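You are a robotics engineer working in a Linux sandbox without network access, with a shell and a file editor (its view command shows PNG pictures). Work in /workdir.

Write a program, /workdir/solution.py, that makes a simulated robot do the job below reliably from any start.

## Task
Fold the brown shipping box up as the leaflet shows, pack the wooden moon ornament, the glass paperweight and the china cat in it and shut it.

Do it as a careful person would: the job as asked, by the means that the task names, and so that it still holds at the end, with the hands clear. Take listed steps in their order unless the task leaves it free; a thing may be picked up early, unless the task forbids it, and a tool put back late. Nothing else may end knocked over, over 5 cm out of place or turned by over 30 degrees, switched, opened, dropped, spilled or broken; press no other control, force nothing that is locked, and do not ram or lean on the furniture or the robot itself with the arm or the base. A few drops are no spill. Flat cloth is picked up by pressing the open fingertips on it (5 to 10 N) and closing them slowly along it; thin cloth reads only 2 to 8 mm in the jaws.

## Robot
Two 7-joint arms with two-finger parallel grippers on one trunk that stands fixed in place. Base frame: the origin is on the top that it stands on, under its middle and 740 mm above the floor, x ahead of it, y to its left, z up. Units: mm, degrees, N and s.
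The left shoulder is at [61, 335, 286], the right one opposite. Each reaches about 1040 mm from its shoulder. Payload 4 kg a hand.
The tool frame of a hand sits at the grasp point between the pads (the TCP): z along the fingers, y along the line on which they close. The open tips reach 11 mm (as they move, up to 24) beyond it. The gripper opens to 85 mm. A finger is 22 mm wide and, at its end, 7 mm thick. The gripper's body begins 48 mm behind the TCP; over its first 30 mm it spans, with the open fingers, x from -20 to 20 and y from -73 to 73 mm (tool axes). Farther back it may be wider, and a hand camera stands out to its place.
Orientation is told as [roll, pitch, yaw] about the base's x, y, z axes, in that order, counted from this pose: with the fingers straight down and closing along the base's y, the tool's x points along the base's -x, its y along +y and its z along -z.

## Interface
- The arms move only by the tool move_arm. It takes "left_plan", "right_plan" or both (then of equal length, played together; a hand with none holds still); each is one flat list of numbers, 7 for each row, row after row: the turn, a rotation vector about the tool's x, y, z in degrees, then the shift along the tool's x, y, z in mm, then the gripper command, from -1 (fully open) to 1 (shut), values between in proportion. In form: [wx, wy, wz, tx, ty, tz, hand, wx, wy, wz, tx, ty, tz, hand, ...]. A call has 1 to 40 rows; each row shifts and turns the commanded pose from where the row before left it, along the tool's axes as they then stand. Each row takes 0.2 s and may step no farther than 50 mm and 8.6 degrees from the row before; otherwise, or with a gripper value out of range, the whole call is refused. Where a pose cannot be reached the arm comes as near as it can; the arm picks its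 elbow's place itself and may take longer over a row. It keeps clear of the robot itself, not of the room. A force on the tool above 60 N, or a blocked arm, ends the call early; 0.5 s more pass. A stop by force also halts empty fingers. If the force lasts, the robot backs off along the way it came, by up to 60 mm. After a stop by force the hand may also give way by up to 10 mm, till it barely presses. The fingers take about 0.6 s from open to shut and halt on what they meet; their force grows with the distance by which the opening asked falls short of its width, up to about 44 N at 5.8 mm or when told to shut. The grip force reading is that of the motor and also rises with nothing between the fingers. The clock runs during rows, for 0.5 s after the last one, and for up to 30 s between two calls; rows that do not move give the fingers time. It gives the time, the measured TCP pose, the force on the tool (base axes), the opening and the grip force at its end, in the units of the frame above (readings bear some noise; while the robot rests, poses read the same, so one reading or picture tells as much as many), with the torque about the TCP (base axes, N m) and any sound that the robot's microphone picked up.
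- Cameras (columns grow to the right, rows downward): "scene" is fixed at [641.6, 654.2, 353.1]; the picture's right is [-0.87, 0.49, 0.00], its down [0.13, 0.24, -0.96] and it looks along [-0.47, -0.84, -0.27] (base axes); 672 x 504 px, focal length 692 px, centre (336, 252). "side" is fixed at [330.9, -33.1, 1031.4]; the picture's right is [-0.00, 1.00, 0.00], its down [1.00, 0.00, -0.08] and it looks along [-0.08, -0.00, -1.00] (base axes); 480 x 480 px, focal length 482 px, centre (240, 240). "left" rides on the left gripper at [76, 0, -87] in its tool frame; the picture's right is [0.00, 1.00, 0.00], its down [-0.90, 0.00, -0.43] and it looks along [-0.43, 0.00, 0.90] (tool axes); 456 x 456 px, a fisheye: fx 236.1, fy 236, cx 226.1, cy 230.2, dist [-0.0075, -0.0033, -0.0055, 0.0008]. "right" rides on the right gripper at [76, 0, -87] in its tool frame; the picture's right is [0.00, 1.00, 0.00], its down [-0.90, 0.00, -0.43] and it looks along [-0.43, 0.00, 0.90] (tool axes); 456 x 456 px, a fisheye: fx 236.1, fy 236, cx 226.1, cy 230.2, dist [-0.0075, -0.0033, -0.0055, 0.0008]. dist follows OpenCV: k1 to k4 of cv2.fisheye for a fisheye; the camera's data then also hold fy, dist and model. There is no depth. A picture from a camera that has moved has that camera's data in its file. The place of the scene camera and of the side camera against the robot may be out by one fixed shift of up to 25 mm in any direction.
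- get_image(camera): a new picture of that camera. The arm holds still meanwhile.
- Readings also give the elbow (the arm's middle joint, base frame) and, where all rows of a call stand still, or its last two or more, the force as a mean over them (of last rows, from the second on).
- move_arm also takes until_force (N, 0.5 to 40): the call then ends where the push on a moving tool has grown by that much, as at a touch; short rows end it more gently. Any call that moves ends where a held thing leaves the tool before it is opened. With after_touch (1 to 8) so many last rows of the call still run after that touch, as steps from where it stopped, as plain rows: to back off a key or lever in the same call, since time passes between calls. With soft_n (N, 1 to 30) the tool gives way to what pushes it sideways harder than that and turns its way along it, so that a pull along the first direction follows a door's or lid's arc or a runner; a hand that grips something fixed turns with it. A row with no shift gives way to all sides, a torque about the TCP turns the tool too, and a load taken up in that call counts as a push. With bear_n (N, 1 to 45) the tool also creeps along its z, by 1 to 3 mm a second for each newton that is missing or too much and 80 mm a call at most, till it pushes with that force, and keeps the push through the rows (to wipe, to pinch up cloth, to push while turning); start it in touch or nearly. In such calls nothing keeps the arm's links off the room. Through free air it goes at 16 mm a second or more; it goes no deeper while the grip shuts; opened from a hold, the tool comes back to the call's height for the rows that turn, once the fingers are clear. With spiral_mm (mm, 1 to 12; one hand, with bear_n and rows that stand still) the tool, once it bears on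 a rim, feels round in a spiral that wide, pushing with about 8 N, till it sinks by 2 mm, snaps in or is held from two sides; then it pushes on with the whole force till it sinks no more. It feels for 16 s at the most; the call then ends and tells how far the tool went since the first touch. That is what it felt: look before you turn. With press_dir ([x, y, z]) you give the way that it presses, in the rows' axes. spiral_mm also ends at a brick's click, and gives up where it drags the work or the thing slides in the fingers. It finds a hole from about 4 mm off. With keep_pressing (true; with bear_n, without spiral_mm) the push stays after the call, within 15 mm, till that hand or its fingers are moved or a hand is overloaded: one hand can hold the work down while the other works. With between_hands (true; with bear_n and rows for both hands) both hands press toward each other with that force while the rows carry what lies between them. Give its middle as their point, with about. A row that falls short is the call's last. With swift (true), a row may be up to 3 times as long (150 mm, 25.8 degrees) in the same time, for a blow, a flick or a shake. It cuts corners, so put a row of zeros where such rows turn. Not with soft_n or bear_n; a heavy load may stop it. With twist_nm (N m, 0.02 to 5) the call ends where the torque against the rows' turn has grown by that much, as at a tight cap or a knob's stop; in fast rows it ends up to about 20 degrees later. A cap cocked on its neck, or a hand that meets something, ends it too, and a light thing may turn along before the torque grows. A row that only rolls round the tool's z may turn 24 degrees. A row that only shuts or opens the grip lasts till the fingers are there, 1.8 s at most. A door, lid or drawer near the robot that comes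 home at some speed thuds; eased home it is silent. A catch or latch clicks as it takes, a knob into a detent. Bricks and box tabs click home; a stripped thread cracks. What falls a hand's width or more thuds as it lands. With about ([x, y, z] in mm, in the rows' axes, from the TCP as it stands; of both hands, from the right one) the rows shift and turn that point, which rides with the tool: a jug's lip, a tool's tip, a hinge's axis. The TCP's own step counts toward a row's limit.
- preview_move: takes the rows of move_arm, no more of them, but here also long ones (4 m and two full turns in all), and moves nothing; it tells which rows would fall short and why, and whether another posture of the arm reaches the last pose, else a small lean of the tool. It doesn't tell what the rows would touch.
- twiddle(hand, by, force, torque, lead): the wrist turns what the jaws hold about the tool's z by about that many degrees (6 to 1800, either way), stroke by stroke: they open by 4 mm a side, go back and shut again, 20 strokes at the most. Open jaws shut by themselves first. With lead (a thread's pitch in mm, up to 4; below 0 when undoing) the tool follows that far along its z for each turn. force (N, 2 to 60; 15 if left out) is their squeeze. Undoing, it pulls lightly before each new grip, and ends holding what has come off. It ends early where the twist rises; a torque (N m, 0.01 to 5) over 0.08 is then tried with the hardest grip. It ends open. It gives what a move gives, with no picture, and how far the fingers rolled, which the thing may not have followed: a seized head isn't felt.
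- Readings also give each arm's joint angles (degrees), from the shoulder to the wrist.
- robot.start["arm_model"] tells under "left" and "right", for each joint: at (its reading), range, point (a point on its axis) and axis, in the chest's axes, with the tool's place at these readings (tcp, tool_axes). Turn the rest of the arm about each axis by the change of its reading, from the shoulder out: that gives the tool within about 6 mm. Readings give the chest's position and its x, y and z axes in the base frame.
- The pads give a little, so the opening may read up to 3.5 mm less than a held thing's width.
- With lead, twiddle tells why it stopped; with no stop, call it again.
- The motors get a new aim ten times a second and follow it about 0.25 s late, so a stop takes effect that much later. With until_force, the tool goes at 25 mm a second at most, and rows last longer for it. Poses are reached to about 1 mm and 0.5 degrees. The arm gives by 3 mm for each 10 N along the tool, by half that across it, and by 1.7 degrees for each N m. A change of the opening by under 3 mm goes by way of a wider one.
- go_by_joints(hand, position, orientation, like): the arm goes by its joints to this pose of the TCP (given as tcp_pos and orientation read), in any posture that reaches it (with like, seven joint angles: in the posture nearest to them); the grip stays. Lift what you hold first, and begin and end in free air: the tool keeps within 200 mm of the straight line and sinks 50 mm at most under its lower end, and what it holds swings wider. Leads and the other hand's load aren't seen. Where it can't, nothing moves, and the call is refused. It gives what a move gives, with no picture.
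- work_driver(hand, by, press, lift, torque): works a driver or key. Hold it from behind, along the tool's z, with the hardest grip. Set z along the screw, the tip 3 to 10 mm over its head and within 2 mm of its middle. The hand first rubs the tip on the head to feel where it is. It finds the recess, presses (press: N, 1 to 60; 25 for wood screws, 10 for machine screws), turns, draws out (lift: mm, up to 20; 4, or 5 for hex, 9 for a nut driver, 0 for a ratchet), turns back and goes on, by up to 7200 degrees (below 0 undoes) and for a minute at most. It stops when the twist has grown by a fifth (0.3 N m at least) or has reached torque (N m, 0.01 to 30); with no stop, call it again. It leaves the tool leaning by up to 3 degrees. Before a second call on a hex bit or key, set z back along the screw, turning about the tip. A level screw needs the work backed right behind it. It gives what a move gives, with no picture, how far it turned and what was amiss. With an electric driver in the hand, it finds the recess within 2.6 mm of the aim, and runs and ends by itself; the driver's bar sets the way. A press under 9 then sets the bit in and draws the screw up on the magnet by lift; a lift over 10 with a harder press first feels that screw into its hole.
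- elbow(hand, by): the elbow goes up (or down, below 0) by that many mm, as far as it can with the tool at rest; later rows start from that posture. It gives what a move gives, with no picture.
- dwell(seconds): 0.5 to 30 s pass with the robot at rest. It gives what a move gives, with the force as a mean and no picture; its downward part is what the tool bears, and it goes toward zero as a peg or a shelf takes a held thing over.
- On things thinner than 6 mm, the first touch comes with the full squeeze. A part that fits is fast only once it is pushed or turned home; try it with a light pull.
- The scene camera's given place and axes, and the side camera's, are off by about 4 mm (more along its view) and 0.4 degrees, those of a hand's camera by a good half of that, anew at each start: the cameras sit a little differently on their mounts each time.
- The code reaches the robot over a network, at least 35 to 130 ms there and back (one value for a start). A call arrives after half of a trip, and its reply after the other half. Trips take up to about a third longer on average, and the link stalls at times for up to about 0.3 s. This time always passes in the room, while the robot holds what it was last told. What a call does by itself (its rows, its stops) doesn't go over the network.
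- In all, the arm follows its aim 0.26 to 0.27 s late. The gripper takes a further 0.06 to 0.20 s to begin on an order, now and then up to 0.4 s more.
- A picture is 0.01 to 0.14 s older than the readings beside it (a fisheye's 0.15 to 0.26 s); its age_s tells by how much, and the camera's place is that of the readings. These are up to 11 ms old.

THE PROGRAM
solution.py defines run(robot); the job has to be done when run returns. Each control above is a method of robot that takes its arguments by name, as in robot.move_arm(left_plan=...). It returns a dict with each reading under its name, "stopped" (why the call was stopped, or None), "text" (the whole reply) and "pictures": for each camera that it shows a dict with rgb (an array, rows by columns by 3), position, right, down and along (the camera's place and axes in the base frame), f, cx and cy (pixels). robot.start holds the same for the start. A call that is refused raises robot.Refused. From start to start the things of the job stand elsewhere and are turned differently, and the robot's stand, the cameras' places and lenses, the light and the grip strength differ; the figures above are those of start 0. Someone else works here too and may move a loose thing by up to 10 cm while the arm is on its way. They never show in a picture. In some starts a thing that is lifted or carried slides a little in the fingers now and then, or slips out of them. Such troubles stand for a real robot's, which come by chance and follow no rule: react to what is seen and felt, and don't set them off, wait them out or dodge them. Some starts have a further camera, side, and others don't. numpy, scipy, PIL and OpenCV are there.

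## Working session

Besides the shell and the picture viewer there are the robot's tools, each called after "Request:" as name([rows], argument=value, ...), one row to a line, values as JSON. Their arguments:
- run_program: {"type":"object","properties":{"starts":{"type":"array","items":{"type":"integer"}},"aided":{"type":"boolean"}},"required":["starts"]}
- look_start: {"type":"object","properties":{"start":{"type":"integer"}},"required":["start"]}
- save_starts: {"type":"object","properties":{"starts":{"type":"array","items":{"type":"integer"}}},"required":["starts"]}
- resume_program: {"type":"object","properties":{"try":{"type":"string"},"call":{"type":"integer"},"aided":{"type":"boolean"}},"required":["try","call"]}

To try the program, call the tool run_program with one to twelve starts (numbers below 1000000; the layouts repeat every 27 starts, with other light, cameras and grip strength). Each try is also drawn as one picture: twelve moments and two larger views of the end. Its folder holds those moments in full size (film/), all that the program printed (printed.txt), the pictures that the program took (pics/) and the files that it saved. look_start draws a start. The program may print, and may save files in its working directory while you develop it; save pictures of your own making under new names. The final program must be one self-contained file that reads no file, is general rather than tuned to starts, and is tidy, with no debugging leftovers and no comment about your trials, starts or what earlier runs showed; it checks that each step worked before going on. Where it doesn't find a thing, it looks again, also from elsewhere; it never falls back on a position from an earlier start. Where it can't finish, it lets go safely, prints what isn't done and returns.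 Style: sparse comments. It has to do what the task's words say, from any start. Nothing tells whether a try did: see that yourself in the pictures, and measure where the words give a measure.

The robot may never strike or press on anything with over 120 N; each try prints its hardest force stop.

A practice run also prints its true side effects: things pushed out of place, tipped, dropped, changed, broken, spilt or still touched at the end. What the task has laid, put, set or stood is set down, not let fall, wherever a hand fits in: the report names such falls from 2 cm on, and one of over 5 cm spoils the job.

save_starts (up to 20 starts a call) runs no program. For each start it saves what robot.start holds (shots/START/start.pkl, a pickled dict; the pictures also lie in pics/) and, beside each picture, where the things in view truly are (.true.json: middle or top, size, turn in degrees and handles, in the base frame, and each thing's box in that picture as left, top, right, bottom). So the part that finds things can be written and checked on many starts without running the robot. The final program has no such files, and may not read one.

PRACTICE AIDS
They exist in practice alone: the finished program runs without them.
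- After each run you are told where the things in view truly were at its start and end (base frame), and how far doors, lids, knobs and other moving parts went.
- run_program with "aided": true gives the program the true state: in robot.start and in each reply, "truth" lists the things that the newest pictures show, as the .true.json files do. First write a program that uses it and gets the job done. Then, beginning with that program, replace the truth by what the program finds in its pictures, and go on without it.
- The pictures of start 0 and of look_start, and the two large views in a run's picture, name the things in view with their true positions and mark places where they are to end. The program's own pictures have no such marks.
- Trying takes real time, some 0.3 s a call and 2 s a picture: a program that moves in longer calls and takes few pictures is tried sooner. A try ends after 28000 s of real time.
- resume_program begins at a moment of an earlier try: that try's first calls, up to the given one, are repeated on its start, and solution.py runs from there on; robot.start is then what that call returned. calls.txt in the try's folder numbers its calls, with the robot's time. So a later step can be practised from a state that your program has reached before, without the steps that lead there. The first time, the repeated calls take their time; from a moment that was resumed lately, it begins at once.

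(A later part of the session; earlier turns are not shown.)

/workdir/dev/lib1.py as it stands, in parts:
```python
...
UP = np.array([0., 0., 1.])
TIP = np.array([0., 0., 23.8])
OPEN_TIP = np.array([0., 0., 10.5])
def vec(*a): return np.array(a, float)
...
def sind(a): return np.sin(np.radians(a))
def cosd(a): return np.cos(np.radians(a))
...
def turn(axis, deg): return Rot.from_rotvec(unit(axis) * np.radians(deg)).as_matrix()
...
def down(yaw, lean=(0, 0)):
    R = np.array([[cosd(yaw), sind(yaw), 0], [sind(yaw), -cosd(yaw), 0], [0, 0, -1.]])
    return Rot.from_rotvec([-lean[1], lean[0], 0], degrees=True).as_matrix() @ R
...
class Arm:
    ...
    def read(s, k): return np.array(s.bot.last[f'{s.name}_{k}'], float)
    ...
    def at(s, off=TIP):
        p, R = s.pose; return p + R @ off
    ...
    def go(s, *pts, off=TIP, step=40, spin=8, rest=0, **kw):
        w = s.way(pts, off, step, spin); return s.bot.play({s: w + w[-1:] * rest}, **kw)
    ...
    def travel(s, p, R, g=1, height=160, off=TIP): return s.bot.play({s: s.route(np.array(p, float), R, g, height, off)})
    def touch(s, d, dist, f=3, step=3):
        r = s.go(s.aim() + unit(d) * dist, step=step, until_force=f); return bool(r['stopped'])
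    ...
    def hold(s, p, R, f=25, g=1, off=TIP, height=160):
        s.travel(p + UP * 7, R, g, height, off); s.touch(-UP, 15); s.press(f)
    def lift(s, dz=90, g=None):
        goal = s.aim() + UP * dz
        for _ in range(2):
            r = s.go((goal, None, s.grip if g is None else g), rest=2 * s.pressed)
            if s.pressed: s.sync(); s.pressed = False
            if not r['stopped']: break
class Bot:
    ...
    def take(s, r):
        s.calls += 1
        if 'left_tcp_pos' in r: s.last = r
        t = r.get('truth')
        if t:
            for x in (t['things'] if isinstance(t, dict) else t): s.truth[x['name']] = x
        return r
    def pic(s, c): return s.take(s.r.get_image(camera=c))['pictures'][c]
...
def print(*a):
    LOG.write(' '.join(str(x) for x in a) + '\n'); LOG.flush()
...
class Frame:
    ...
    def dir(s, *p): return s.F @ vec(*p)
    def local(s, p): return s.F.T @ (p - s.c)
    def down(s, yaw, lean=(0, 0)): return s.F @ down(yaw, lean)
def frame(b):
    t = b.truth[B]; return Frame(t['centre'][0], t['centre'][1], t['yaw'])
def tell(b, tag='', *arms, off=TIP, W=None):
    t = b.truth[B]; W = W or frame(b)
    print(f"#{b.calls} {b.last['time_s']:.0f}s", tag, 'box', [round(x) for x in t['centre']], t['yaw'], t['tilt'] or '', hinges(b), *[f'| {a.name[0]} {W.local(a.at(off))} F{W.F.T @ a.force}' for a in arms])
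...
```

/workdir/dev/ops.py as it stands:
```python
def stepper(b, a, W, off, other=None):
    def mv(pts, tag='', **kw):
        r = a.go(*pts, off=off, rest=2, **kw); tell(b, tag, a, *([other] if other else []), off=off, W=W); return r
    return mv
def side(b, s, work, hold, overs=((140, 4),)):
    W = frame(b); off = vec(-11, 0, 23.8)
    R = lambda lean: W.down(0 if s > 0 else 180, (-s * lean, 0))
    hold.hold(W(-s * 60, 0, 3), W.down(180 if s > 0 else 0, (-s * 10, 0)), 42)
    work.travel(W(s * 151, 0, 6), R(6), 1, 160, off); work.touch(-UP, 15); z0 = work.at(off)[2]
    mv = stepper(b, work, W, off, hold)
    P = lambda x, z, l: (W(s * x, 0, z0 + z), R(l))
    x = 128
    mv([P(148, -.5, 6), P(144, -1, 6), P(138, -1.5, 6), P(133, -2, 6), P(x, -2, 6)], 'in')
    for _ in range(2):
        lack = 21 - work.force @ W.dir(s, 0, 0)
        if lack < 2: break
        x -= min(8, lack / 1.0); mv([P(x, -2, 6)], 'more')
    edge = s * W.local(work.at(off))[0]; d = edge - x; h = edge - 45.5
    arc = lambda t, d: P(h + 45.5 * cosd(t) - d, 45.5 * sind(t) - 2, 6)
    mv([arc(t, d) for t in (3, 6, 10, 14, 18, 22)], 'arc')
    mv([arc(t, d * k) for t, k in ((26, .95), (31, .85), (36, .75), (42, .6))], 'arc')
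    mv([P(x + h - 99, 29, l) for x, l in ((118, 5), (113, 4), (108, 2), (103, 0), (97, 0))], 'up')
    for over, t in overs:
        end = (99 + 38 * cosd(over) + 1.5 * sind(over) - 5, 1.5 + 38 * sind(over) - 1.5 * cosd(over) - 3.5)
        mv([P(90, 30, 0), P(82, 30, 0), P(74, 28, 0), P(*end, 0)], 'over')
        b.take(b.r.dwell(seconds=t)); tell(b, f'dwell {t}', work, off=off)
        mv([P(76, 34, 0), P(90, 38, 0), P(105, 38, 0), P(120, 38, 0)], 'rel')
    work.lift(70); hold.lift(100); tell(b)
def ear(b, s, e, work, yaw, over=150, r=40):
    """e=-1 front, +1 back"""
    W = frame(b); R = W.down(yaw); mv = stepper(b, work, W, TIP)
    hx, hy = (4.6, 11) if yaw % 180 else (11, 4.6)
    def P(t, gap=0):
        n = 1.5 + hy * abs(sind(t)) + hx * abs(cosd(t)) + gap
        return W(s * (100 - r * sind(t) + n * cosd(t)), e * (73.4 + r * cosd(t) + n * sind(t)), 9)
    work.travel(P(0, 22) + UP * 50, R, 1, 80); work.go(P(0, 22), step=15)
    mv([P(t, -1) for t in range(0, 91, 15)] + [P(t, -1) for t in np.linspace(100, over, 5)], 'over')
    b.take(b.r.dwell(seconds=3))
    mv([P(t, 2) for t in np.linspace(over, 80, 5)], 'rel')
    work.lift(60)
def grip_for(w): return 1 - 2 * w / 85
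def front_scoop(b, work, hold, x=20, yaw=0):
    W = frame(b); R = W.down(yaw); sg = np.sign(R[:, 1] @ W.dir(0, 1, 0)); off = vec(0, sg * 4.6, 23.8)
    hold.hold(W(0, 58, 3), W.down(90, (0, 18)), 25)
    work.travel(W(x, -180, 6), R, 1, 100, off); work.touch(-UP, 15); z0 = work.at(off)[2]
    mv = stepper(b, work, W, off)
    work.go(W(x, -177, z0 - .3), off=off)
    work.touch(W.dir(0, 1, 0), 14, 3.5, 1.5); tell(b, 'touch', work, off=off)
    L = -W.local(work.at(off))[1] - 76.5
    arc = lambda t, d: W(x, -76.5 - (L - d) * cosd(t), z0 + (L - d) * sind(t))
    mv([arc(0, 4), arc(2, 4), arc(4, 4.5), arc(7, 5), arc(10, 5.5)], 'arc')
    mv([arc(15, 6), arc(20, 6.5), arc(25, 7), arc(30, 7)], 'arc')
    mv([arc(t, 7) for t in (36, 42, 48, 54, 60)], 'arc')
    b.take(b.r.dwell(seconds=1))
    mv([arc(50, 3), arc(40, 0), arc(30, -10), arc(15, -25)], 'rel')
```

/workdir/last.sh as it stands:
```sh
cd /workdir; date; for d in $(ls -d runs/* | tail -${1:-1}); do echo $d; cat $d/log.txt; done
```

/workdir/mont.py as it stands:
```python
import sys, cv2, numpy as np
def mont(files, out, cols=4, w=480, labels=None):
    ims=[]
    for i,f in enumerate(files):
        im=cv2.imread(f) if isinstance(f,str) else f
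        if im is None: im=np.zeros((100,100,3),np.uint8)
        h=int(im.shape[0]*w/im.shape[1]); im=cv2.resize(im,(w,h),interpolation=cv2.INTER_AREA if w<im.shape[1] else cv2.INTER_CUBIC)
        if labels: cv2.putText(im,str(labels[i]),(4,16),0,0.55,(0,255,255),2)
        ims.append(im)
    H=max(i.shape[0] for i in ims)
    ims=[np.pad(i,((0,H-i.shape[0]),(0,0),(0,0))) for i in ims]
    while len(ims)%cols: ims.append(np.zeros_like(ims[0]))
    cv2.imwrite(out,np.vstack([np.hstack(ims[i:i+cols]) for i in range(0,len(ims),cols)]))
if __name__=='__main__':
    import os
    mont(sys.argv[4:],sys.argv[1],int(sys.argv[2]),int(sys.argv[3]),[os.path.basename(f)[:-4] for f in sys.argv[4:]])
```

```bash
cd /workdir/dev; python3 - <<'EOF'
s=open('ops.py').read()
a=s.index("def front_scoop(")
s=s[:a]+'''def chain(fw, wt, iw):
    a = np.cumsum([fw, wt, iw]); L = vec(45, 6.7, 44)
    return vec(95.7 - L @ cosd(a), L @ sind(a))
def front_up(b, work, hold, x0=40, yaw=-90, k=1):
    W = frame(b); R0 = W.down(yaw); Y = W.dir(0, 1, 0)
    off = lambda s: R0.T @ W.dir(s * k * 45.5, 11, 0) + OPEN_TIP
    A, Bf = off(1), off(-1)
    R = lambda roll, skew: turn(UP, k * skew) @ turn(Y, -k * roll) @ R0
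    hold.hold(W(0, 58, 3), W.down(90, (0, 18)), 25)
    xa, xb = x0 + k * 45.5, x0 - k * 45.5
    work.travel(W(xa, -181, 6), R(-1, 4), -1, 100, A); work.touch(-UP, 15); z0 = work.at(A)[2]
    mv = stepper(b, work, W, A)
    work.go(W(xa, -178, z0 - .3), off=A)
    work.touch(Y, 14, 3, 1.5); tell(b, 'touch', work, off=A)
    y0 = W.local(work.at(A))[1]
    P = lambda x, c, d, dz=0: W(x, y0 + c[0] + d, z0 + c[1] + dz)
    c = chain(6, 6, 6)
    mv([P(xa, (0, 0), 3.5, -1), P(xa, chain(2, 2, 2), 3.5), P(xa, chain(4, 4, 4), 3.5), P(xa, c, 3.5)], 'lift')
    mv([(P(xa, c, 3.5), R(8, 4))], 'roll', spin=5)
    mv([(P(xa, c, 3.5), R(8, 0))], 'yaw', spin=2)
    mv = stepper(b, work, W, Bf); dz = -91 * sind(8)
    mv([(P(xb, c, 3.5, dz), R(8, -3))], 'yaw', spin=2)
    mv([(P(xb, chain(10, 9, 8), 3, dz), R(4, -3)), (P(xb, chain(15, 12, 11), 3, dz), R(0, -2))], 'up')
    mv([(P(xb, chain(f, 14, 12), 3, dz - d), R(0, 0)) for f, d in ((22, 0), (30, 0), (40, 3), (50, 8))], 'up')
    mv([W(xb, -112, 68), W(xb, -98, 66), W(xb, -86, 64), W(xb, -76, 64), W(xb, -66, 64)], 'up')
    b.take(b.r.dwell(seconds=3))
    mv([W(xb, -100, 60), W(xb, -135, 55), W(xb, -165, 55)], 'rel')
    work.lift(60)
def finger_tip(w): return np.interp(w, [0, 20, 42, 60, 85], [23.8, 23.6, 22, 18.5, 10.5])
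def roll_over(b, work, x=30, yaw=0, w=45):
    W = frame(b); R = W.down(yaw)
    P = lambda y, z, w: (W(x, y - w / 2, z + finger_tip(w)), R, grip_for(w))
    off = vec(0, 0, 0); mv = stepper(b, work, W, off)
    p = P(-175, 62, w); work.travel(p[0], R, p[2], 120, off)
    mv([P(y, z, w) for y, z in ((-150, 62), (-130, 66), (-110, 70), (-90, 72))], 'up')
    mv([P(y, z, w) for y, z in ((-78, 72), (-66, 71), (-55, 66), (-47, 58), (-43, 50))], 'over')
    mv([P(y, z, w) for y, z in ((-43, 42), (-44, 34), (-45, 26), (-47, 18))], 'down')
    mv([P(y, z, w) for y, z, w in ((-52, 17, 36), (-58, 16, 27), (-63, 16, 18))], 'close')
    r = mv([P(-68.5, 16, 9), P(-71.5, 16, 3)], 'close'); print(work.gap, r['text'][-300:])
    mv([P(-58, 16, 30)], 'open')
    work.lift(80)
'''
open('ops.py','w').write(s)
EOF
cat > e9.py <<'EOF'
def run(robot):
    b = Bot(robot); tell(b); L, R = b.left, b.right
    W = frame(b); R.travel(W(200, -220, 200), W.down(-90))
    L.lift(60); L.travel(W(30, 200, 200), W.down(90))
    front_up(b, R, L)
    b.pic('scene')
    roll_over(b, R)
    L.lift(100); tell(b)
    b.pic('scene'); b.pic('right')
EOF
cat lib1.py ops.py e9.py > ../solution.py
```

```text
(no output)
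```

Request:
resume_program(try="022_start17", call=78, aided=true)

```text
start 17: the program ran to its end; ended at 258 s after 33 calls; force stops 0; side effects: none; picture: runs/024_start17/film.png
truly, at the start (base frame, mm): brown shipping box middle [184.0, 147.0, 2.0], turned -10.0 degrees; wooden moon ornament middle [158.0, 597.0, 14.0], turned -8.0 degrees; brown shipping box inside top [184.0, 149.0, 3.0], turned -10.0 degrees; glass paperweight middle [352.0, 532.0, 16.0], turned -74.0 degrees; china cat middle [261.0, 494.0, 14.0], turned 14.0 degrees; brown shipping box right front ear middle [286.0, 26.0, 2.0], turned to -0.0 degrees (shut 90.0, open 0.0); brown shipping box right side middle [304.0, 127.0, 2.0], turned to 0.0 degrees (shut 90.0, open 0.0); brown shipping box front wall middle [167.0, 50.0, 2.0], turned to -0.0 degrees (shut 90.0, open 0.0); brown shipping box wall top middle [163.0, 24.0, 2.0], turned to -0.0 degrees (shut 90.0, open 0.0); brown shipping box inner wall middle [158.0, -1.0, 2.0], turned to 0.0 degrees (shut 90.0, open 0.0); brown shipping box right back ear middle [321.0, 224.0, 2.0], turned to 0.0 degrees (shut 90.0, open 0.0); brown shipping box lid flap middle [232.0, 426.0, 2.0], turned to 0.0 degrees (shut 90.0, open 0.0); brown shipping box right lid wing middle [328.0, 322.0, 2.0], turned to 0.0 degrees (shut 90.0, open 0.0); brown shipping box back wall middle [201.0, 245.0, 2.0], turned to -0.0 degrees (shut 90.0, open 0.0); model tree middle [235.0, 770.0, 22.0], turned 90.0 degrees; brown shipping box lid middle [217.0, 338.0, 2.0], turned to 0.0 degrees (shut 90.0, open 0.0)
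truly, at the end (base frame, mm): brown shipping box middle [261.0, -52.0, 2.0], turned 0.0 degrees; wooden moon ornament middle [158.0, 597.0, 14.0], turned -8.0 degrees; brown shipping box inside top [261.0, -50.0, 3.0], turned 0.0 degrees; glass paperweight middle [352.0, 532.0, 16.0], turned -74.0 degrees; china cat middle [261.0, 494.0, 14.0], turned 14.0 degrees; brown shipping box inner wall middle [262.0, -161.0, 62.0], turned to -0.2 degrees (shut 90.0, open 0.0); brown shipping box wall top middle [262.0, -160.0, 37.0], turned to 44.8 degrees (shut 90.0, open 0.0); brown shipping box right front ear middle [336.0, -125.0, 29.0], turned to 88.3 degrees (shut 90.0, open 0.0); brown shipping box front wall middle [262.0, -144.0, 17.0], turned to 44.5 degrees (shut 90.0, open 0.0); brown shipping box left back ear middle [181.0, 22.0, 29.0], turned to 88.2 degrees (shut 90.0, open 0.0); brown shipping box right back ear middle [338.0, 24.0, 28.0], turned to 85.2 degrees (shut 90.0, open 0.0); brown shipping box back wall middle [260.0, 48.0, 2.0], turned to 0.4 degrees (shut 90.0, open 0.0); brown shipping box left front ear middle [186.0, -126.0, 29.0], turned to 89.6 degrees (shut 90.0, open 0.0); brown shipping box right side middle [364.0, -51.0, 24.0], turned to 80.0 degrees (shut 90.0, open 0.0); brown shipping box left side middle [157.0, -52.0, 24.0], turned to 78.0 degrees (shut 90.0, open 0.0); brown shipping box lid middle [259.0, 142.0, 2.0], turned to -0.5 degrees (shut 90.0, open 0.0)
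truly, parts that move: brown shipping box right front ear turns from 90 (shut) to 0 (open) degrees: -0 at the start, -0 to 141.3 on the way, 88.3 at the end; brown shipping box right side turns from 90 (shut) to 0 (open) degrees: 0 at the start, 0 to 80 on the way, 80 at the end; brown shipping box front wall turns from 90 (shut) to 0 (open) degrees: -0 at the start, -0.1 to 102.2 on the way, 44.5 at the end; brown shipping box wall top turns from 90 (shut) to 0 (open) degrees: -0 at the start, -0.1 to 78.3 on the way, 44.8 at the end; brown shipping box inner wall turns from 90 (shut) to 0 (open) degrees: 0 at the start, -0.2 to 11.1 on the way, -0.2 at the end; brown shipping box right back ear turns from 90 (shut) to 0 (open) degrees: 0 at the start, 0 to 85.3 on the way, 85.2 at the end; brown shipping box lid flap turns from 90 (shut) to 0 (open) degrees: 0 at the start, 0 to 0.1 on the way, 0.1 at the end; brown shipping box right lid wing turns from 90 (shut) to 0 (open) degrees: 0 at the start, 0 to 0.1 on the way, 0.1 at the end
```

```bash
cd /workdir; sh last.sh | cut -c1-250
```

```text
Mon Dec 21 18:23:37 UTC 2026
runs/024_start17
#0 181s  box [260, -51, 2] 0.0  RS=79 LS=76 RFE=88 LFE=90 RBE=85 LBE=88
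#10 202s touch box [260, -52, 1] 0.0  RS=79 LS=76 RFE=88 LFE=90 RBE=85 LBE=88 | r [  84.6 -171.1    0.4] F[ 0.  -1.   0.3]
#11 204s lift box [261, -51, 1] 0.0  RS=79 LS=76 RFE=88 LFE=90 RBE=85 LBE=88 FW=7 WT=5 IW=4 | r [  85.7 -169.1   19.8] F[-0.  -6.5  0.2]
#12 205s roll box [261, -51, 1] 0.0  RS=79 LS=76 RFE=88 LFE=90 RBE=85 LBE=88 FW=7 WT=5 IW=4 | r [  86.4 -168.4   19.7] F[ 2.1 -6.3  0.4]
#13 206s yaw box [261, -51, 1] 0.0  RS=79 LS=76 RFE=88 LFE=90 RBE=85 LBE=88 FW=7 WT=5 IW=4 | r [  86.2 -168.7   19.7] F[ 1.4 -7.1  0.3]
#14 208s yaw box [261, -51, 1] 0.0  RS=79 LS=76 RFE=88 LFE=90 RBE=85 LBE=88 FW=7 WT=5 IW=5 | r [  -5.1 -169.1   13.2] F[ 1.8 -8.6  0.8]
#15 209s up box [261, -51, 1] 0.0  RS=79 LS=76 RFE=88 LFE=90 RBE=85 LBE=88 FW=16 WT=12 IW=10 | r [  -5.5 -160.4   35.8] F[-1.  -6.1  1.5]
#16 211s up box [261, -51, 1] 0.0  RS=79 LS=76 RFE=88 LFE=90 RBE=85 LBE=88 FW=54 WT=11 IW=10 | r [  -1.7 -118.1   69.1] F[-0.1 -2.8  2. ]
#17 213s up box [261, -51, 2] 0.0  RS=78 LS=74 RFE=126 LFE=115 RBE=85 LBE=88 FW=96 WT=8 IW=4 | r [ -2.5 -67.4  69.4] F[-0.1 -5.4  1.2]
RESYNC 19 right 4.7 4.0 [ 52.6  28.1  42.  136.  -38.   32.3 -69.3] []
#19 218s rel box [261, -51, 1] 1.0  RS=76 LS=72 RFE=88 LFE=90 RBE=85 LBE=88 FW=53 WT=1 IW=1 | r [  -2.3 -165.5   61. ] F[ 0.1 -0.3  0.2]
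#23 225s up box [261, -51, 1] 0.0  RS=76 LS=72 RFE=89 LFE=90 RBE=85 LBE=88 FW=89 WT=3 IW=2 | r [  30.2 -112.1   92.9] F[ 0.3 -0.7 -0.1]
#24 227s over box [261, -51, 1] 0.0  RS=71 LS=69 RFE=141 LFE=137 RBE=85 LBE=88 FW=102 WT=27 IW=11 | r [ 29.8 -64.1  73. ] F[-0.1 -0.7  5.4]
#25 230s down box [261, -51, 1] 0.0  RS=76 LS=75 RFE=119 LFE=122 RBE=85 LBE=88 FW=90 WT=66 IW=11 | r [ 29.7 -67.1  42.5] F[-1.7  2.2  7.7]
#26 241s close box [261, -52, 1] 1.0  RS=78 LS=77 RFE=113 LFE=117 RBE=85 LBE=88 FW=82 WT=74 IW=11 | r [ 30.  -69.1  42.4] F[-1.9  1.1  9.3]
#27 247s close box [262, -52, 1] 1.0  RS=78 LS=77 RFE=112 LFE=116 RBE=85 LBE=88 FW=81 WT=76 IW=11 | r [ 30.  -70.8  42.3] F[-1.1  1.5  7. ]
44.7 
right_joint angles: [57.5, 31.0, 21.3, 132.0, -31.4, 21.6, -9.4]
right_elbow: [182.2, -151.4, 645.3]
right joints allow a turn about the tool's z of: [210.0, -290.0]
chest position: [0.0, 0.0, 285.8]
chest axes: [[1.0, 0.0, 0.0003], [0.0, 1.0, 0.0], [-0.0003, 0.0, 1.0]]
head pan, tilt: [33.0, 63.6]
#28 254s open box [262, -52, 1] 1.0  RS=80 LS=78 RFE=108 LFE=112 RBE=85 LBE=88 FW=80 WT=78 IW=9 | r [ 30.2 -71.6  42.7] F[-0.6  0.4 10.4]
#31 258s  box [261, -52, 2] 0.0  RS=80 LS=78 RFE=88 LFE=90 RBE=85 LBE=88 FW=44 WT=45
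```

```bash
cd /workdir; ls runs/024_start17/film; python3 - <<'EOF'
import cv2,glob
fs=sorted(glob.glob('runs/024_start17/film/*.png'))
print(cv2.imread(fs[0]).shape)
EOF
python3 mont.py m1.png 2 800 $(ls runs/024_start17/film/*.png | sed -n '9,12p')
```

```text
00_180s.png
01_190s.png
02_190s.png
03_202s.png
04_213s.png
05_219s.png
06_219s.png
07_241s.png
08_254s.png
09_258s.png
10_258s.png
11_258s.png
(400, 640, 3)
```

View /workdir/m1.png

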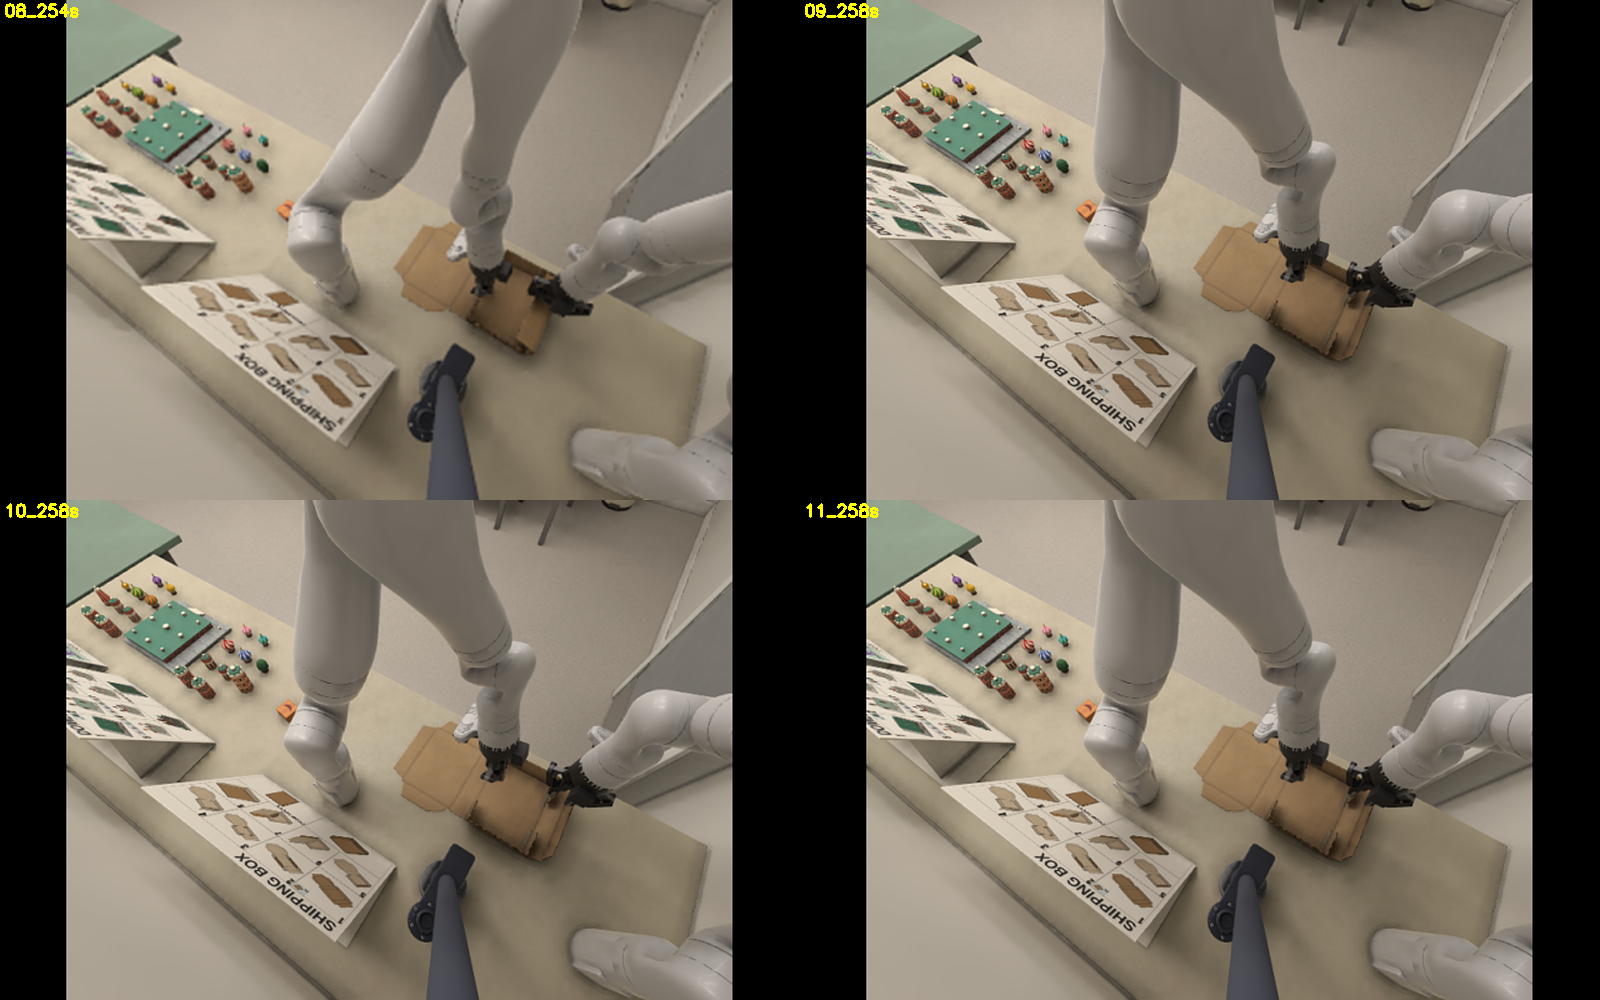

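```bash
cd /workdir/dev; sed -n '96,102p' ../runs/024_start17/calls.txt; cat > e9.py <<'EOF'
def run(robot):
    b = Bot(robot); tell(b); L, R = b.left, b.right
    old = tell
    def t2(b, tag='', *a, **k):
        old(b, tag, *a, **k); print(R.gap); b.pic('right'); b.pic('scene')
    globals()['tell'] = t2
    roll_over(b, R)
EOF
cat lib1.py ops.py e9.py > ../solution.py
```

```text
96 216.6 s dwell
97 218.2 s move_arm
98 219.2 s move_arm
99 219.3 s get_image
100 223.0 s move_arm
101 224.8 s move_arm
102 227.3 s move_arm
```

Request:
resume_program(try="024_start17", call=99, aided=true)

```text
start 17: the program ran to its end; ended at 256 s after 21 calls; force stops 0; side effects: order box is still touched; picture: runs/025_start17/film.png
truly, at the start (base frame, mm): brown shipping box middle [184.0, 147.0, 2.0], turned -10.0 degrees; wooden moon ornament middle [158.0, 597.0, 14.0], turned -8.0 degrees; brown shipping box inside top [184.0, 149.0, 3.0], turned -10.0 degrees; glass paperweight middle [352.0, 532.0, 16.0], turned -74.0 degrees; china cat middle [261.0, 494.0, 14.0], turned 14.0 degrees; brown shipping box right front ear middle [286.0, 26.0, 2.0], turned to -0.0 degrees (shut 90.0, open 0.0); brown shipping box right side middle [304.0, 127.0, 2.0], turned to 0.0 degrees (shut 90.0, open 0.0); brown shipping box front wall middle [167.0, 50.0, 2.0], turned to -0.0 degrees (shut 90.0, open 0.0); brown shipping box wall top middle [163.0, 24.0, 2.0], turned to -0.0 degrees (shut 90.0, open 0.0); brown shipping box inner wall middle [158.0, -1.0, 2.0], turned to 0.0 degrees (shut 90.0, open 0.0); brown shipping box right back ear middle [321.0, 224.0, 2.0], turned to 0.0 degrees (shut 90.0, open 0.0); brown shipping box lid flap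 middle [232.0, 426.0, 2.0], turned to 0.0 degrees (shut 90.0, open 0.0); brown shipping box right lid wing middle [328.0, 322.0, 2.0], turned to 0.0 degrees (shut 90.0, open 0.0); brown shipping box back wall middle [201.0, 245.0, 2.0], turned to -0.0 degrees (shut 90.0, open 0.0); model tree middle [235.0, 770.0, 22.0], turned 90.0 degrees; brown shipping box lid middle [217.0, 338.0, 2.0], turned to 0.0 degrees (shut 90.0, open 0.0)
truly, at the end (base frame, mm): brown shipping box middle [261.0, -52.0, 1.0], turned 1.0 degrees; wooden moon ornament middle [158.0, 597.0, 14.0], turned -8.0 degrees; brown shipping box inside top [261.0, -50.0, 3.0], turned 1.0 degrees; glass paperweight middle [352.0, 532.0, 16.0], turned -74.0 degrees; china cat middle [261.0, 494.0, 14.0], turned 14.0 degrees; brown shipping box back wall middle [260.0, 48.0, 2.0], turned to 0.5 degrees (shut 90.0, open 0.0); brown shipping box inner wall middle [262.0, -147.0, 67.0], turned to 1.5 degrees (shut 90.0, open 0.0); brown shipping box left back ear middle [182.0, 22.0, 29.0], turned to 88.2 degrees (shut 90.0, open 0.0); brown shipping box right back ear middle [339.0, 24.0, 28.0], turned to 85.2 degrees (shut 90.0, open 0.0); brown shipping box wall top middle [262.0, -152.0, 43.0], turned to 45.2 degrees (shut 90.0, open 0.0); brown shipping box right front ear middle [337.0, -125.0, 29.0], turned to 88.3 degrees (shut 90.0, open 0.0); brown shipping box front wall middle [262.0, -141.0, 20.0], turned to 56.4 degrees (shut 90.0, open 0.0); brown shipping box left side middle [158.0, -53.0, 24.0], turned to 77.9 degrees (shut 90.0, open 0.0); brown shipping box right side middle [365.0, -51.0, 24.0], turned to 79.1 degrees (shut 90.0, open 0.0); brown shipping box lid middle [260.0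, 142.0, 2.0], turned to -0.6 degrees (shut 90.0, open 0.0); brown shipping box left front ear middle [186.0, -126.0, 30.0], turned to 89.6 degrees (shut 90.0, open 0.0)
truly, parts that move: brown shipping box right front ear turns from 90 (shut) to 0 (open) degrees: -0 at the start, -0 to 142.5 on the way, 88.3 at the end; brown shipping box right side turns from 90 (shut) to 0 (open) degrees: 0 at the start, 0 to 79.1 on the way, 79.1 at the end; brown shipping box front wall turns from 90 (shut) to 0 (open) degrees: -0 at the start, -0.1 to 101.9 on the way, 56.4 at the end; brown shipping box wall top turns from 90 (shut) to 0 (open) degrees: -0 at the start, -0.1 to 84.5 on the way, 45.2 at the end; brown shipping box inner wall turns from 90 (shut) to 0 (open) degrees: 0 at the start, 0 to 11.9 on the way, 1.5 at the end; brown shipping box right back ear turns from 90 (shut) to 0 (open) degrees: 0 at the start, 0 to 85.3 on the way, 85.2 at the end; brown shipping box lid flap turns from 90 (shut) to 0 (open) degrees: 0 at the start, 0 to 0.1 on the way, 0.1 at the end; brown shipping box right lid wing turns from 90 (shut) to 0 (open) degrees: 0 at the start, 0 to 0.1 on the way, 0.1 at the end
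```

```bash
cd /workdir; sh last.sh | cut -c1-250 | grep '^#'; d=$(ls -d runs/* | tail -1); python3 - <<EOF
import cv2,glob
from mont import mont
r=sorted(glob.glob('$d/pics/*right.png'))[-6:-2]; s=sorted(glob.glob('$d/pics/*scene.png'))[-6:-2]
print(r,s)
mont(r+s,'m1.png',4,450)
EOF
```

```text
#0 219s  box [261, -50, 1] 1.0  RS=76 LS=72 RFE=88 LFE=90 RBE=85 LBE=88 FW=53 WT=1 IW=1
#2 225s up box [261, -51, 1] 1.0  RS=76 LS=72 RFE=90 LFE=90 RBE=85 LBE=88 FW=90 WT=3 IW=2 | r [  29.1 -112.2   94.4] F[ 0.3 -0.4  0.1]
#5 227s over box [261, -51, 1] 1.0  RS=72 LS=69 RFE=142 LFE=137 RBE=85 LBE=88 FW=102 WT=30 IW=12 | r [ 29.8 -64.3  74.4] F[-0.4 -0.2  5.6]
#8 230s down box [261, -51, 1] 1.0  RS=76 LS=75 RFE=124 LFE=126 RBE=85 LBE=88 FW=93 WT=63 IW=10 | r [ 30.  -66.7  43.8] F[0.8 2.4 8.2]
#11 241s close box [261, -51, 1] 1.0  RS=78 LS=77 RFE=117 LFE=120 RBE=85 LBE=88 FW=85 WT=73 IW=11 | r [ 30.  -68.6  44. ] F[-1.7  1.4  9.6]
#14 247s close box [261, -51, 1] 1.0  RS=78 LS=77 RFE=115 LFE=118 RBE=85 LBE=88 FW=83 WT=75 IW=11 | r [ 30.  -70.5  43.8] F[-0.3  1.3  7. ]
#17 254s open box [261, -51, 1] 1.0  RS=79 LS=78 RFE=113 LFE=116 RBE=85 LBE=88 FW=82 WT=77 IW=9 | r [ 30.2 -71.6  44.4] F[-0.5  1.  10.6]
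['runs/025_start17/pics/133_right.png', 'runs/025_start17/pics/136_right.png', 'runs/025_start17/pics/139_right.png', 'runs/025_start17/pics/142_right.png'] ['runs/025_start17/pics/134_scene.png', 'runs/025_start17/pics/137_scene.png', 'runs/025_start17/pics/140_scene.png', 'runs/025_start17/pics/143_scene.png']
```

View /workdir/m1.png

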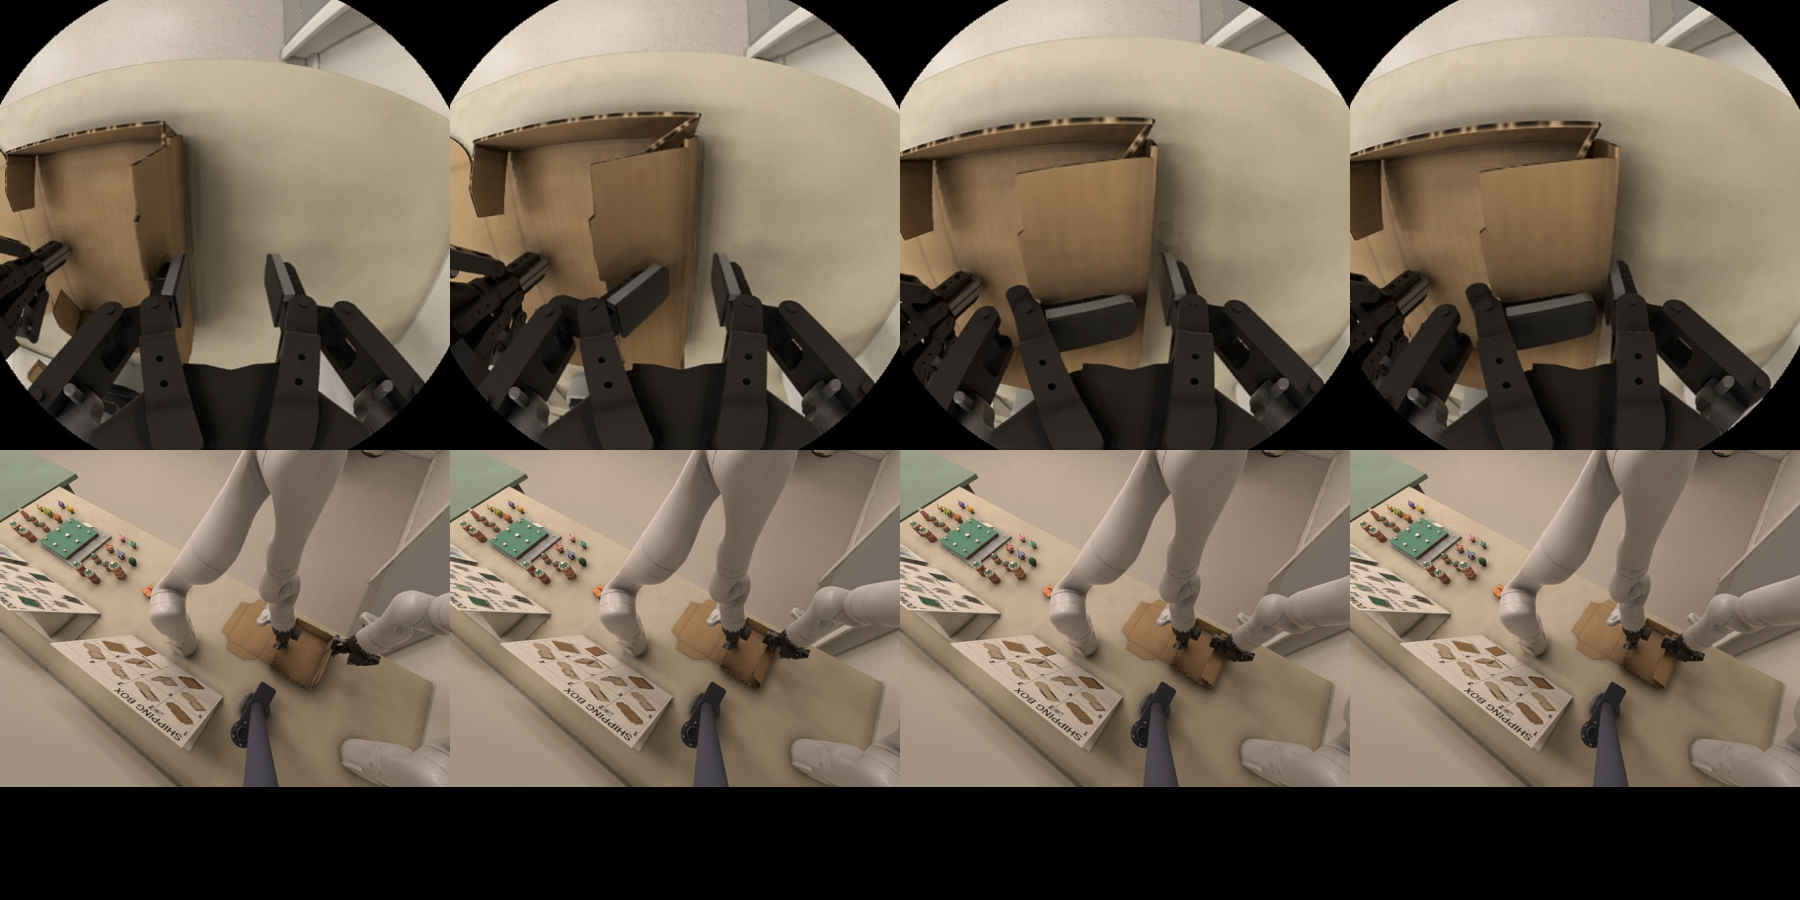

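```bash
cd /workdir/dev; python3 - <<'EOF'
s=open('ops.py').read()
s=s.replace("overs=((140, 4),)","overs=((156, 6),)")
s=s.replace("""    work.travel(P(0, 22) + UP * 50, R, 1, 80); work.go(P(0, 22), step=15)
    mv([P(t, -1) for t in range(0, 91, 15)]""","""    work.travel(P(-25, 12) + UP * 50, R, 1, 80); work.go(P(-25, 12), step=15)
    mv([P(t, -1) for t in range(-15, 91, 15)]""")
s=s.replace("n = 1.5 + hy * abs(sind(t))","n = 1.5 + hy * abs(sind(t))")
a=s.index("def finger_tip(")
s=s[:a]+'''def roll_over(b, work, x=20, yaw=-90):
    W = frame(b); R = lambda l: W.down(yaw, (0, l)); off = R(0).T @ W.dir(0, -11, 0) + TIP
    mv = stepper(b, work, W, off)
    P = lambda y, z, l=0: (W(x, y, z), R(l))
    work.travel(W(x, -185, 62), R(0), 1, 120, off)
    mv([P(y - 22, z) for y, z in ((-140, 62), (-120, 70), (-100, 78), (-80, 82), (-70, 82))], 'up')
    mv([P(y - 22, z) for y, z in ((-60, 78), (-52, 71), (-44, 62), (-38, 53), (-30, 47))], 'over')
    mv([P(-45, 45), P(-40, 43)], 'flat')
    arc = lambda f, r, d: P(-69.8 + r * cosd(f) + (1.5 - d) * sind(f), 46.5 - r * sind(f) + (1.5 - d) * cosd(f), min(12, f / 5))
    for fs in ((10, 20, 30), (40, 50, 60), (70, 80), (90,)):
        r = mv([arc(f, 30 + f / 22, 3) for f in fs], f'down {fs[-1]}')
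    for d in (6, 9):
        r = mv([arc(90, 34, d)], f'push {d}')
    print(r['text'][:300])
    mv([P(-55, 16, 12)], 'rel')
    work.lift(80)
'''
open('ops.py','w').write(s)
EOF
cat > e8.py <<'EOF'
def run(robot):
    b = Bot(robot); tell(b); L, R = b.left, b.right
    R.lift(100)
    W = frame(b); R.travel(W(130, -150, 160), W.down(0))
    side(b, 1, R, L)
    side(b, -1, L, R)
    W = frame(b); R.travel(W(100, -130, 160), W.down(-90))
    L.hold(W(70, 200, 3), W.down(90), 15)
    ear(b, 1, -1, R, -90); ear(b, -1, 1, R, -90)
    L.lift(100); R.hold(W(70, -150, 3), W.down(-90), 15)
    ear(b, 1, 1, L, 0); ear(b, -1, -1, L, -90)
    R.lift(100); tell(b)
    W = frame(b); R.travel(W(200, -220, 200), W.down(-90))
    L.lift(80); L.travel(W(30, 200, 200), W.down(90))
    front_up(b, R, L)
    roll_over(b, R)
    L.lift(100); tell(b)
    b.pic('right'); b.pic('left')
EOF
cat lib1.py ops.py e8.py > ../solution.py
```

```text
(no output)
```

Request:
resume_program(try="018_start17", call=12, aided=true)

```text
start 17: the program ran to its end; ended at 242 s after 100 calls; force stops 1, the hardest at 63 N; side effects: none; picture: runs/026_start17/film.png
truly, at the start (base frame, mm): brown shipping box middle [184.0, 147.0, 2.0], turned -10.0 degrees; wooden moon ornament middle [158.0, 597.0, 14.0], turned -8.0 degrees; brown shipping box inside top [184.0, 149.0, 3.0], turned -10.0 degrees; glass paperweight middle [352.0, 532.0, 16.0], turned -74.0 degrees; china cat middle [261.0, 494.0, 14.0], turned 14.0 degrees; brown shipping box right front ear middle [286.0, 26.0, 2.0], turned to -0.0 degrees (shut 90.0, open 0.0); brown shipping box right side middle [304.0, 127.0, 2.0], turned to 0.0 degrees (shut 90.0, open 0.0); brown shipping box front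 wall middle [167.0, 50.0, 2.0], turned to -0.0 degrees (shut 90.0, open 0.0); brown shipping box wall top middle [163.0, 24.0, 2.0], turned to -0.0 degrees (shut 90.0, open 0.0); brown shipping box inner wall middle [158.0, -1.0, 2.0], turned to 0.0 degrees (shut 90.0, open 0.0); brown shipping box right back ear middle [321.0, 224.0, 2.0], turned to 0.0 degrees (shut 90.0, open 0.0); brown shipping box lid flap middle [232.0, 426.0, 2.0], turned to 0.0 degrees (shut 90.0, open 0.0); brown shipping box right lid wing middle [328.0, 322.0, 2.0], turned to 0.0 degrees (shut 90.0, open 0.0); brown shipping box back wall middle [201.0, 245.0, 2.0], turned to -0.0 degrees (shut 90.0, open 0.0); model tree middle [235.0, 770.0, 22.0], turned 90.0 degrees; brown shipping box lid middle [217.0, 338.0, 2.0], turned to 0.0 degrees (shut 90.0, open 0.0)
truly, at the end (base frame, mm): brown shipping box middle [259.0, -67.0, 2.0], turned -1.0 degrees; wooden moon ornament middle [158.0, 597.0, 14.0], turned -8.0 degrees; brown shipping box inside top [259.0, -65.0, 3.0], turned -1.0 degrees; glass paperweight middle [352.0, 532.0, 16.0], turned -74.0 degrees; china cat middle [261.0, 494.0, 14.0], turned 14.0 degrees; brown shipping box inner wall middle [257.0, -159.0, 62.0], turned to 49.9 degrees (shut 90.0, open 0.0); brown shipping box wall top middle [257.0, -172.0, 41.0], turned to 25.0 degrees (shut 90.0, open 0.0); brown shipping box right front ear middle [328.0, -142.0, 23.0], turned to 89.6 degrees (shut 90.0, open 0.0); brown shipping box front wall middle [257.0, -158.0, 20.0], turned to 52.6 degrees (shut 90.0, open 0.0); brown shipping box right side middle [358.0, -69.0, 24.0], turned to 91.3 degrees (shut 90.0, open 0.0); brown shipping box left back ear middle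 [185.0, 8.0, 26.0], turned to 88.0 degrees (shut 90.0, open 0.0); brown shipping box back wall middle [261.0, 32.0, 2.0], turned to 0.0 degrees (shut 90.0, open 0.0); brown shipping box right back ear middle [334.0, 6.0, 23.0], turned to 87.7 degrees (shut 90.0, open 0.0); brown shipping box left front ear middle [186.0, -139.0, 26.0], turned to 88.9 degrees (shut 90.0, open 0.0); brown shipping box left side middle [159.0, -65.0, 24.0], turned to 86.1 degrees (shut 90.0, open 0.0); brown shipping box lid middle [263.0, 126.0, 2.0], turned to 0.0 degrees (shut 90.0, open 0.0)
truly, parts that move: brown shipping box right front ear turns from 90 (shut) to 0 (open) degrees: -0 at the start, -65 to 159.5 on the way, 89.6 at the end; brown shipping box right side turns from 90 (shut) to 0 (open) degrees: 0 at the start, 0 to 156.6 on the way, 91.3 at the end; brown shipping box front wall turns from 90 (shut) to 0 (open) degrees: -0 at the start, -0.1 to 92.8 on the way, 52.6 at the end; brown shipping box wall top turns from 90 (shut) to 0 (open) degrees: -0 at the start, -0.1 to 48.5 on the way, 25 at the end; brown shipping box inner wall turns from 90 (shut) to 0 (open) degrees: 0 at the start, 0 to 65 on the way, 49.9 at the end; brown shipping box right back ear turns from 90 (shut) to 0 (open) degrees: 0 at the start, -65 to 153.2 on the way, 87.7 at the end; brown shipping box lid flap turns from 90 (shut) to 0 (open) degrees: 0 at the start, 0 to 0.1 on the way, 0.1 at the end; brown shipping box right lid wing turns from 90 (shut) to 0 (open) degrees: 0 at the start, 0 to 0.1 on the way, 0.1 at the end
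```

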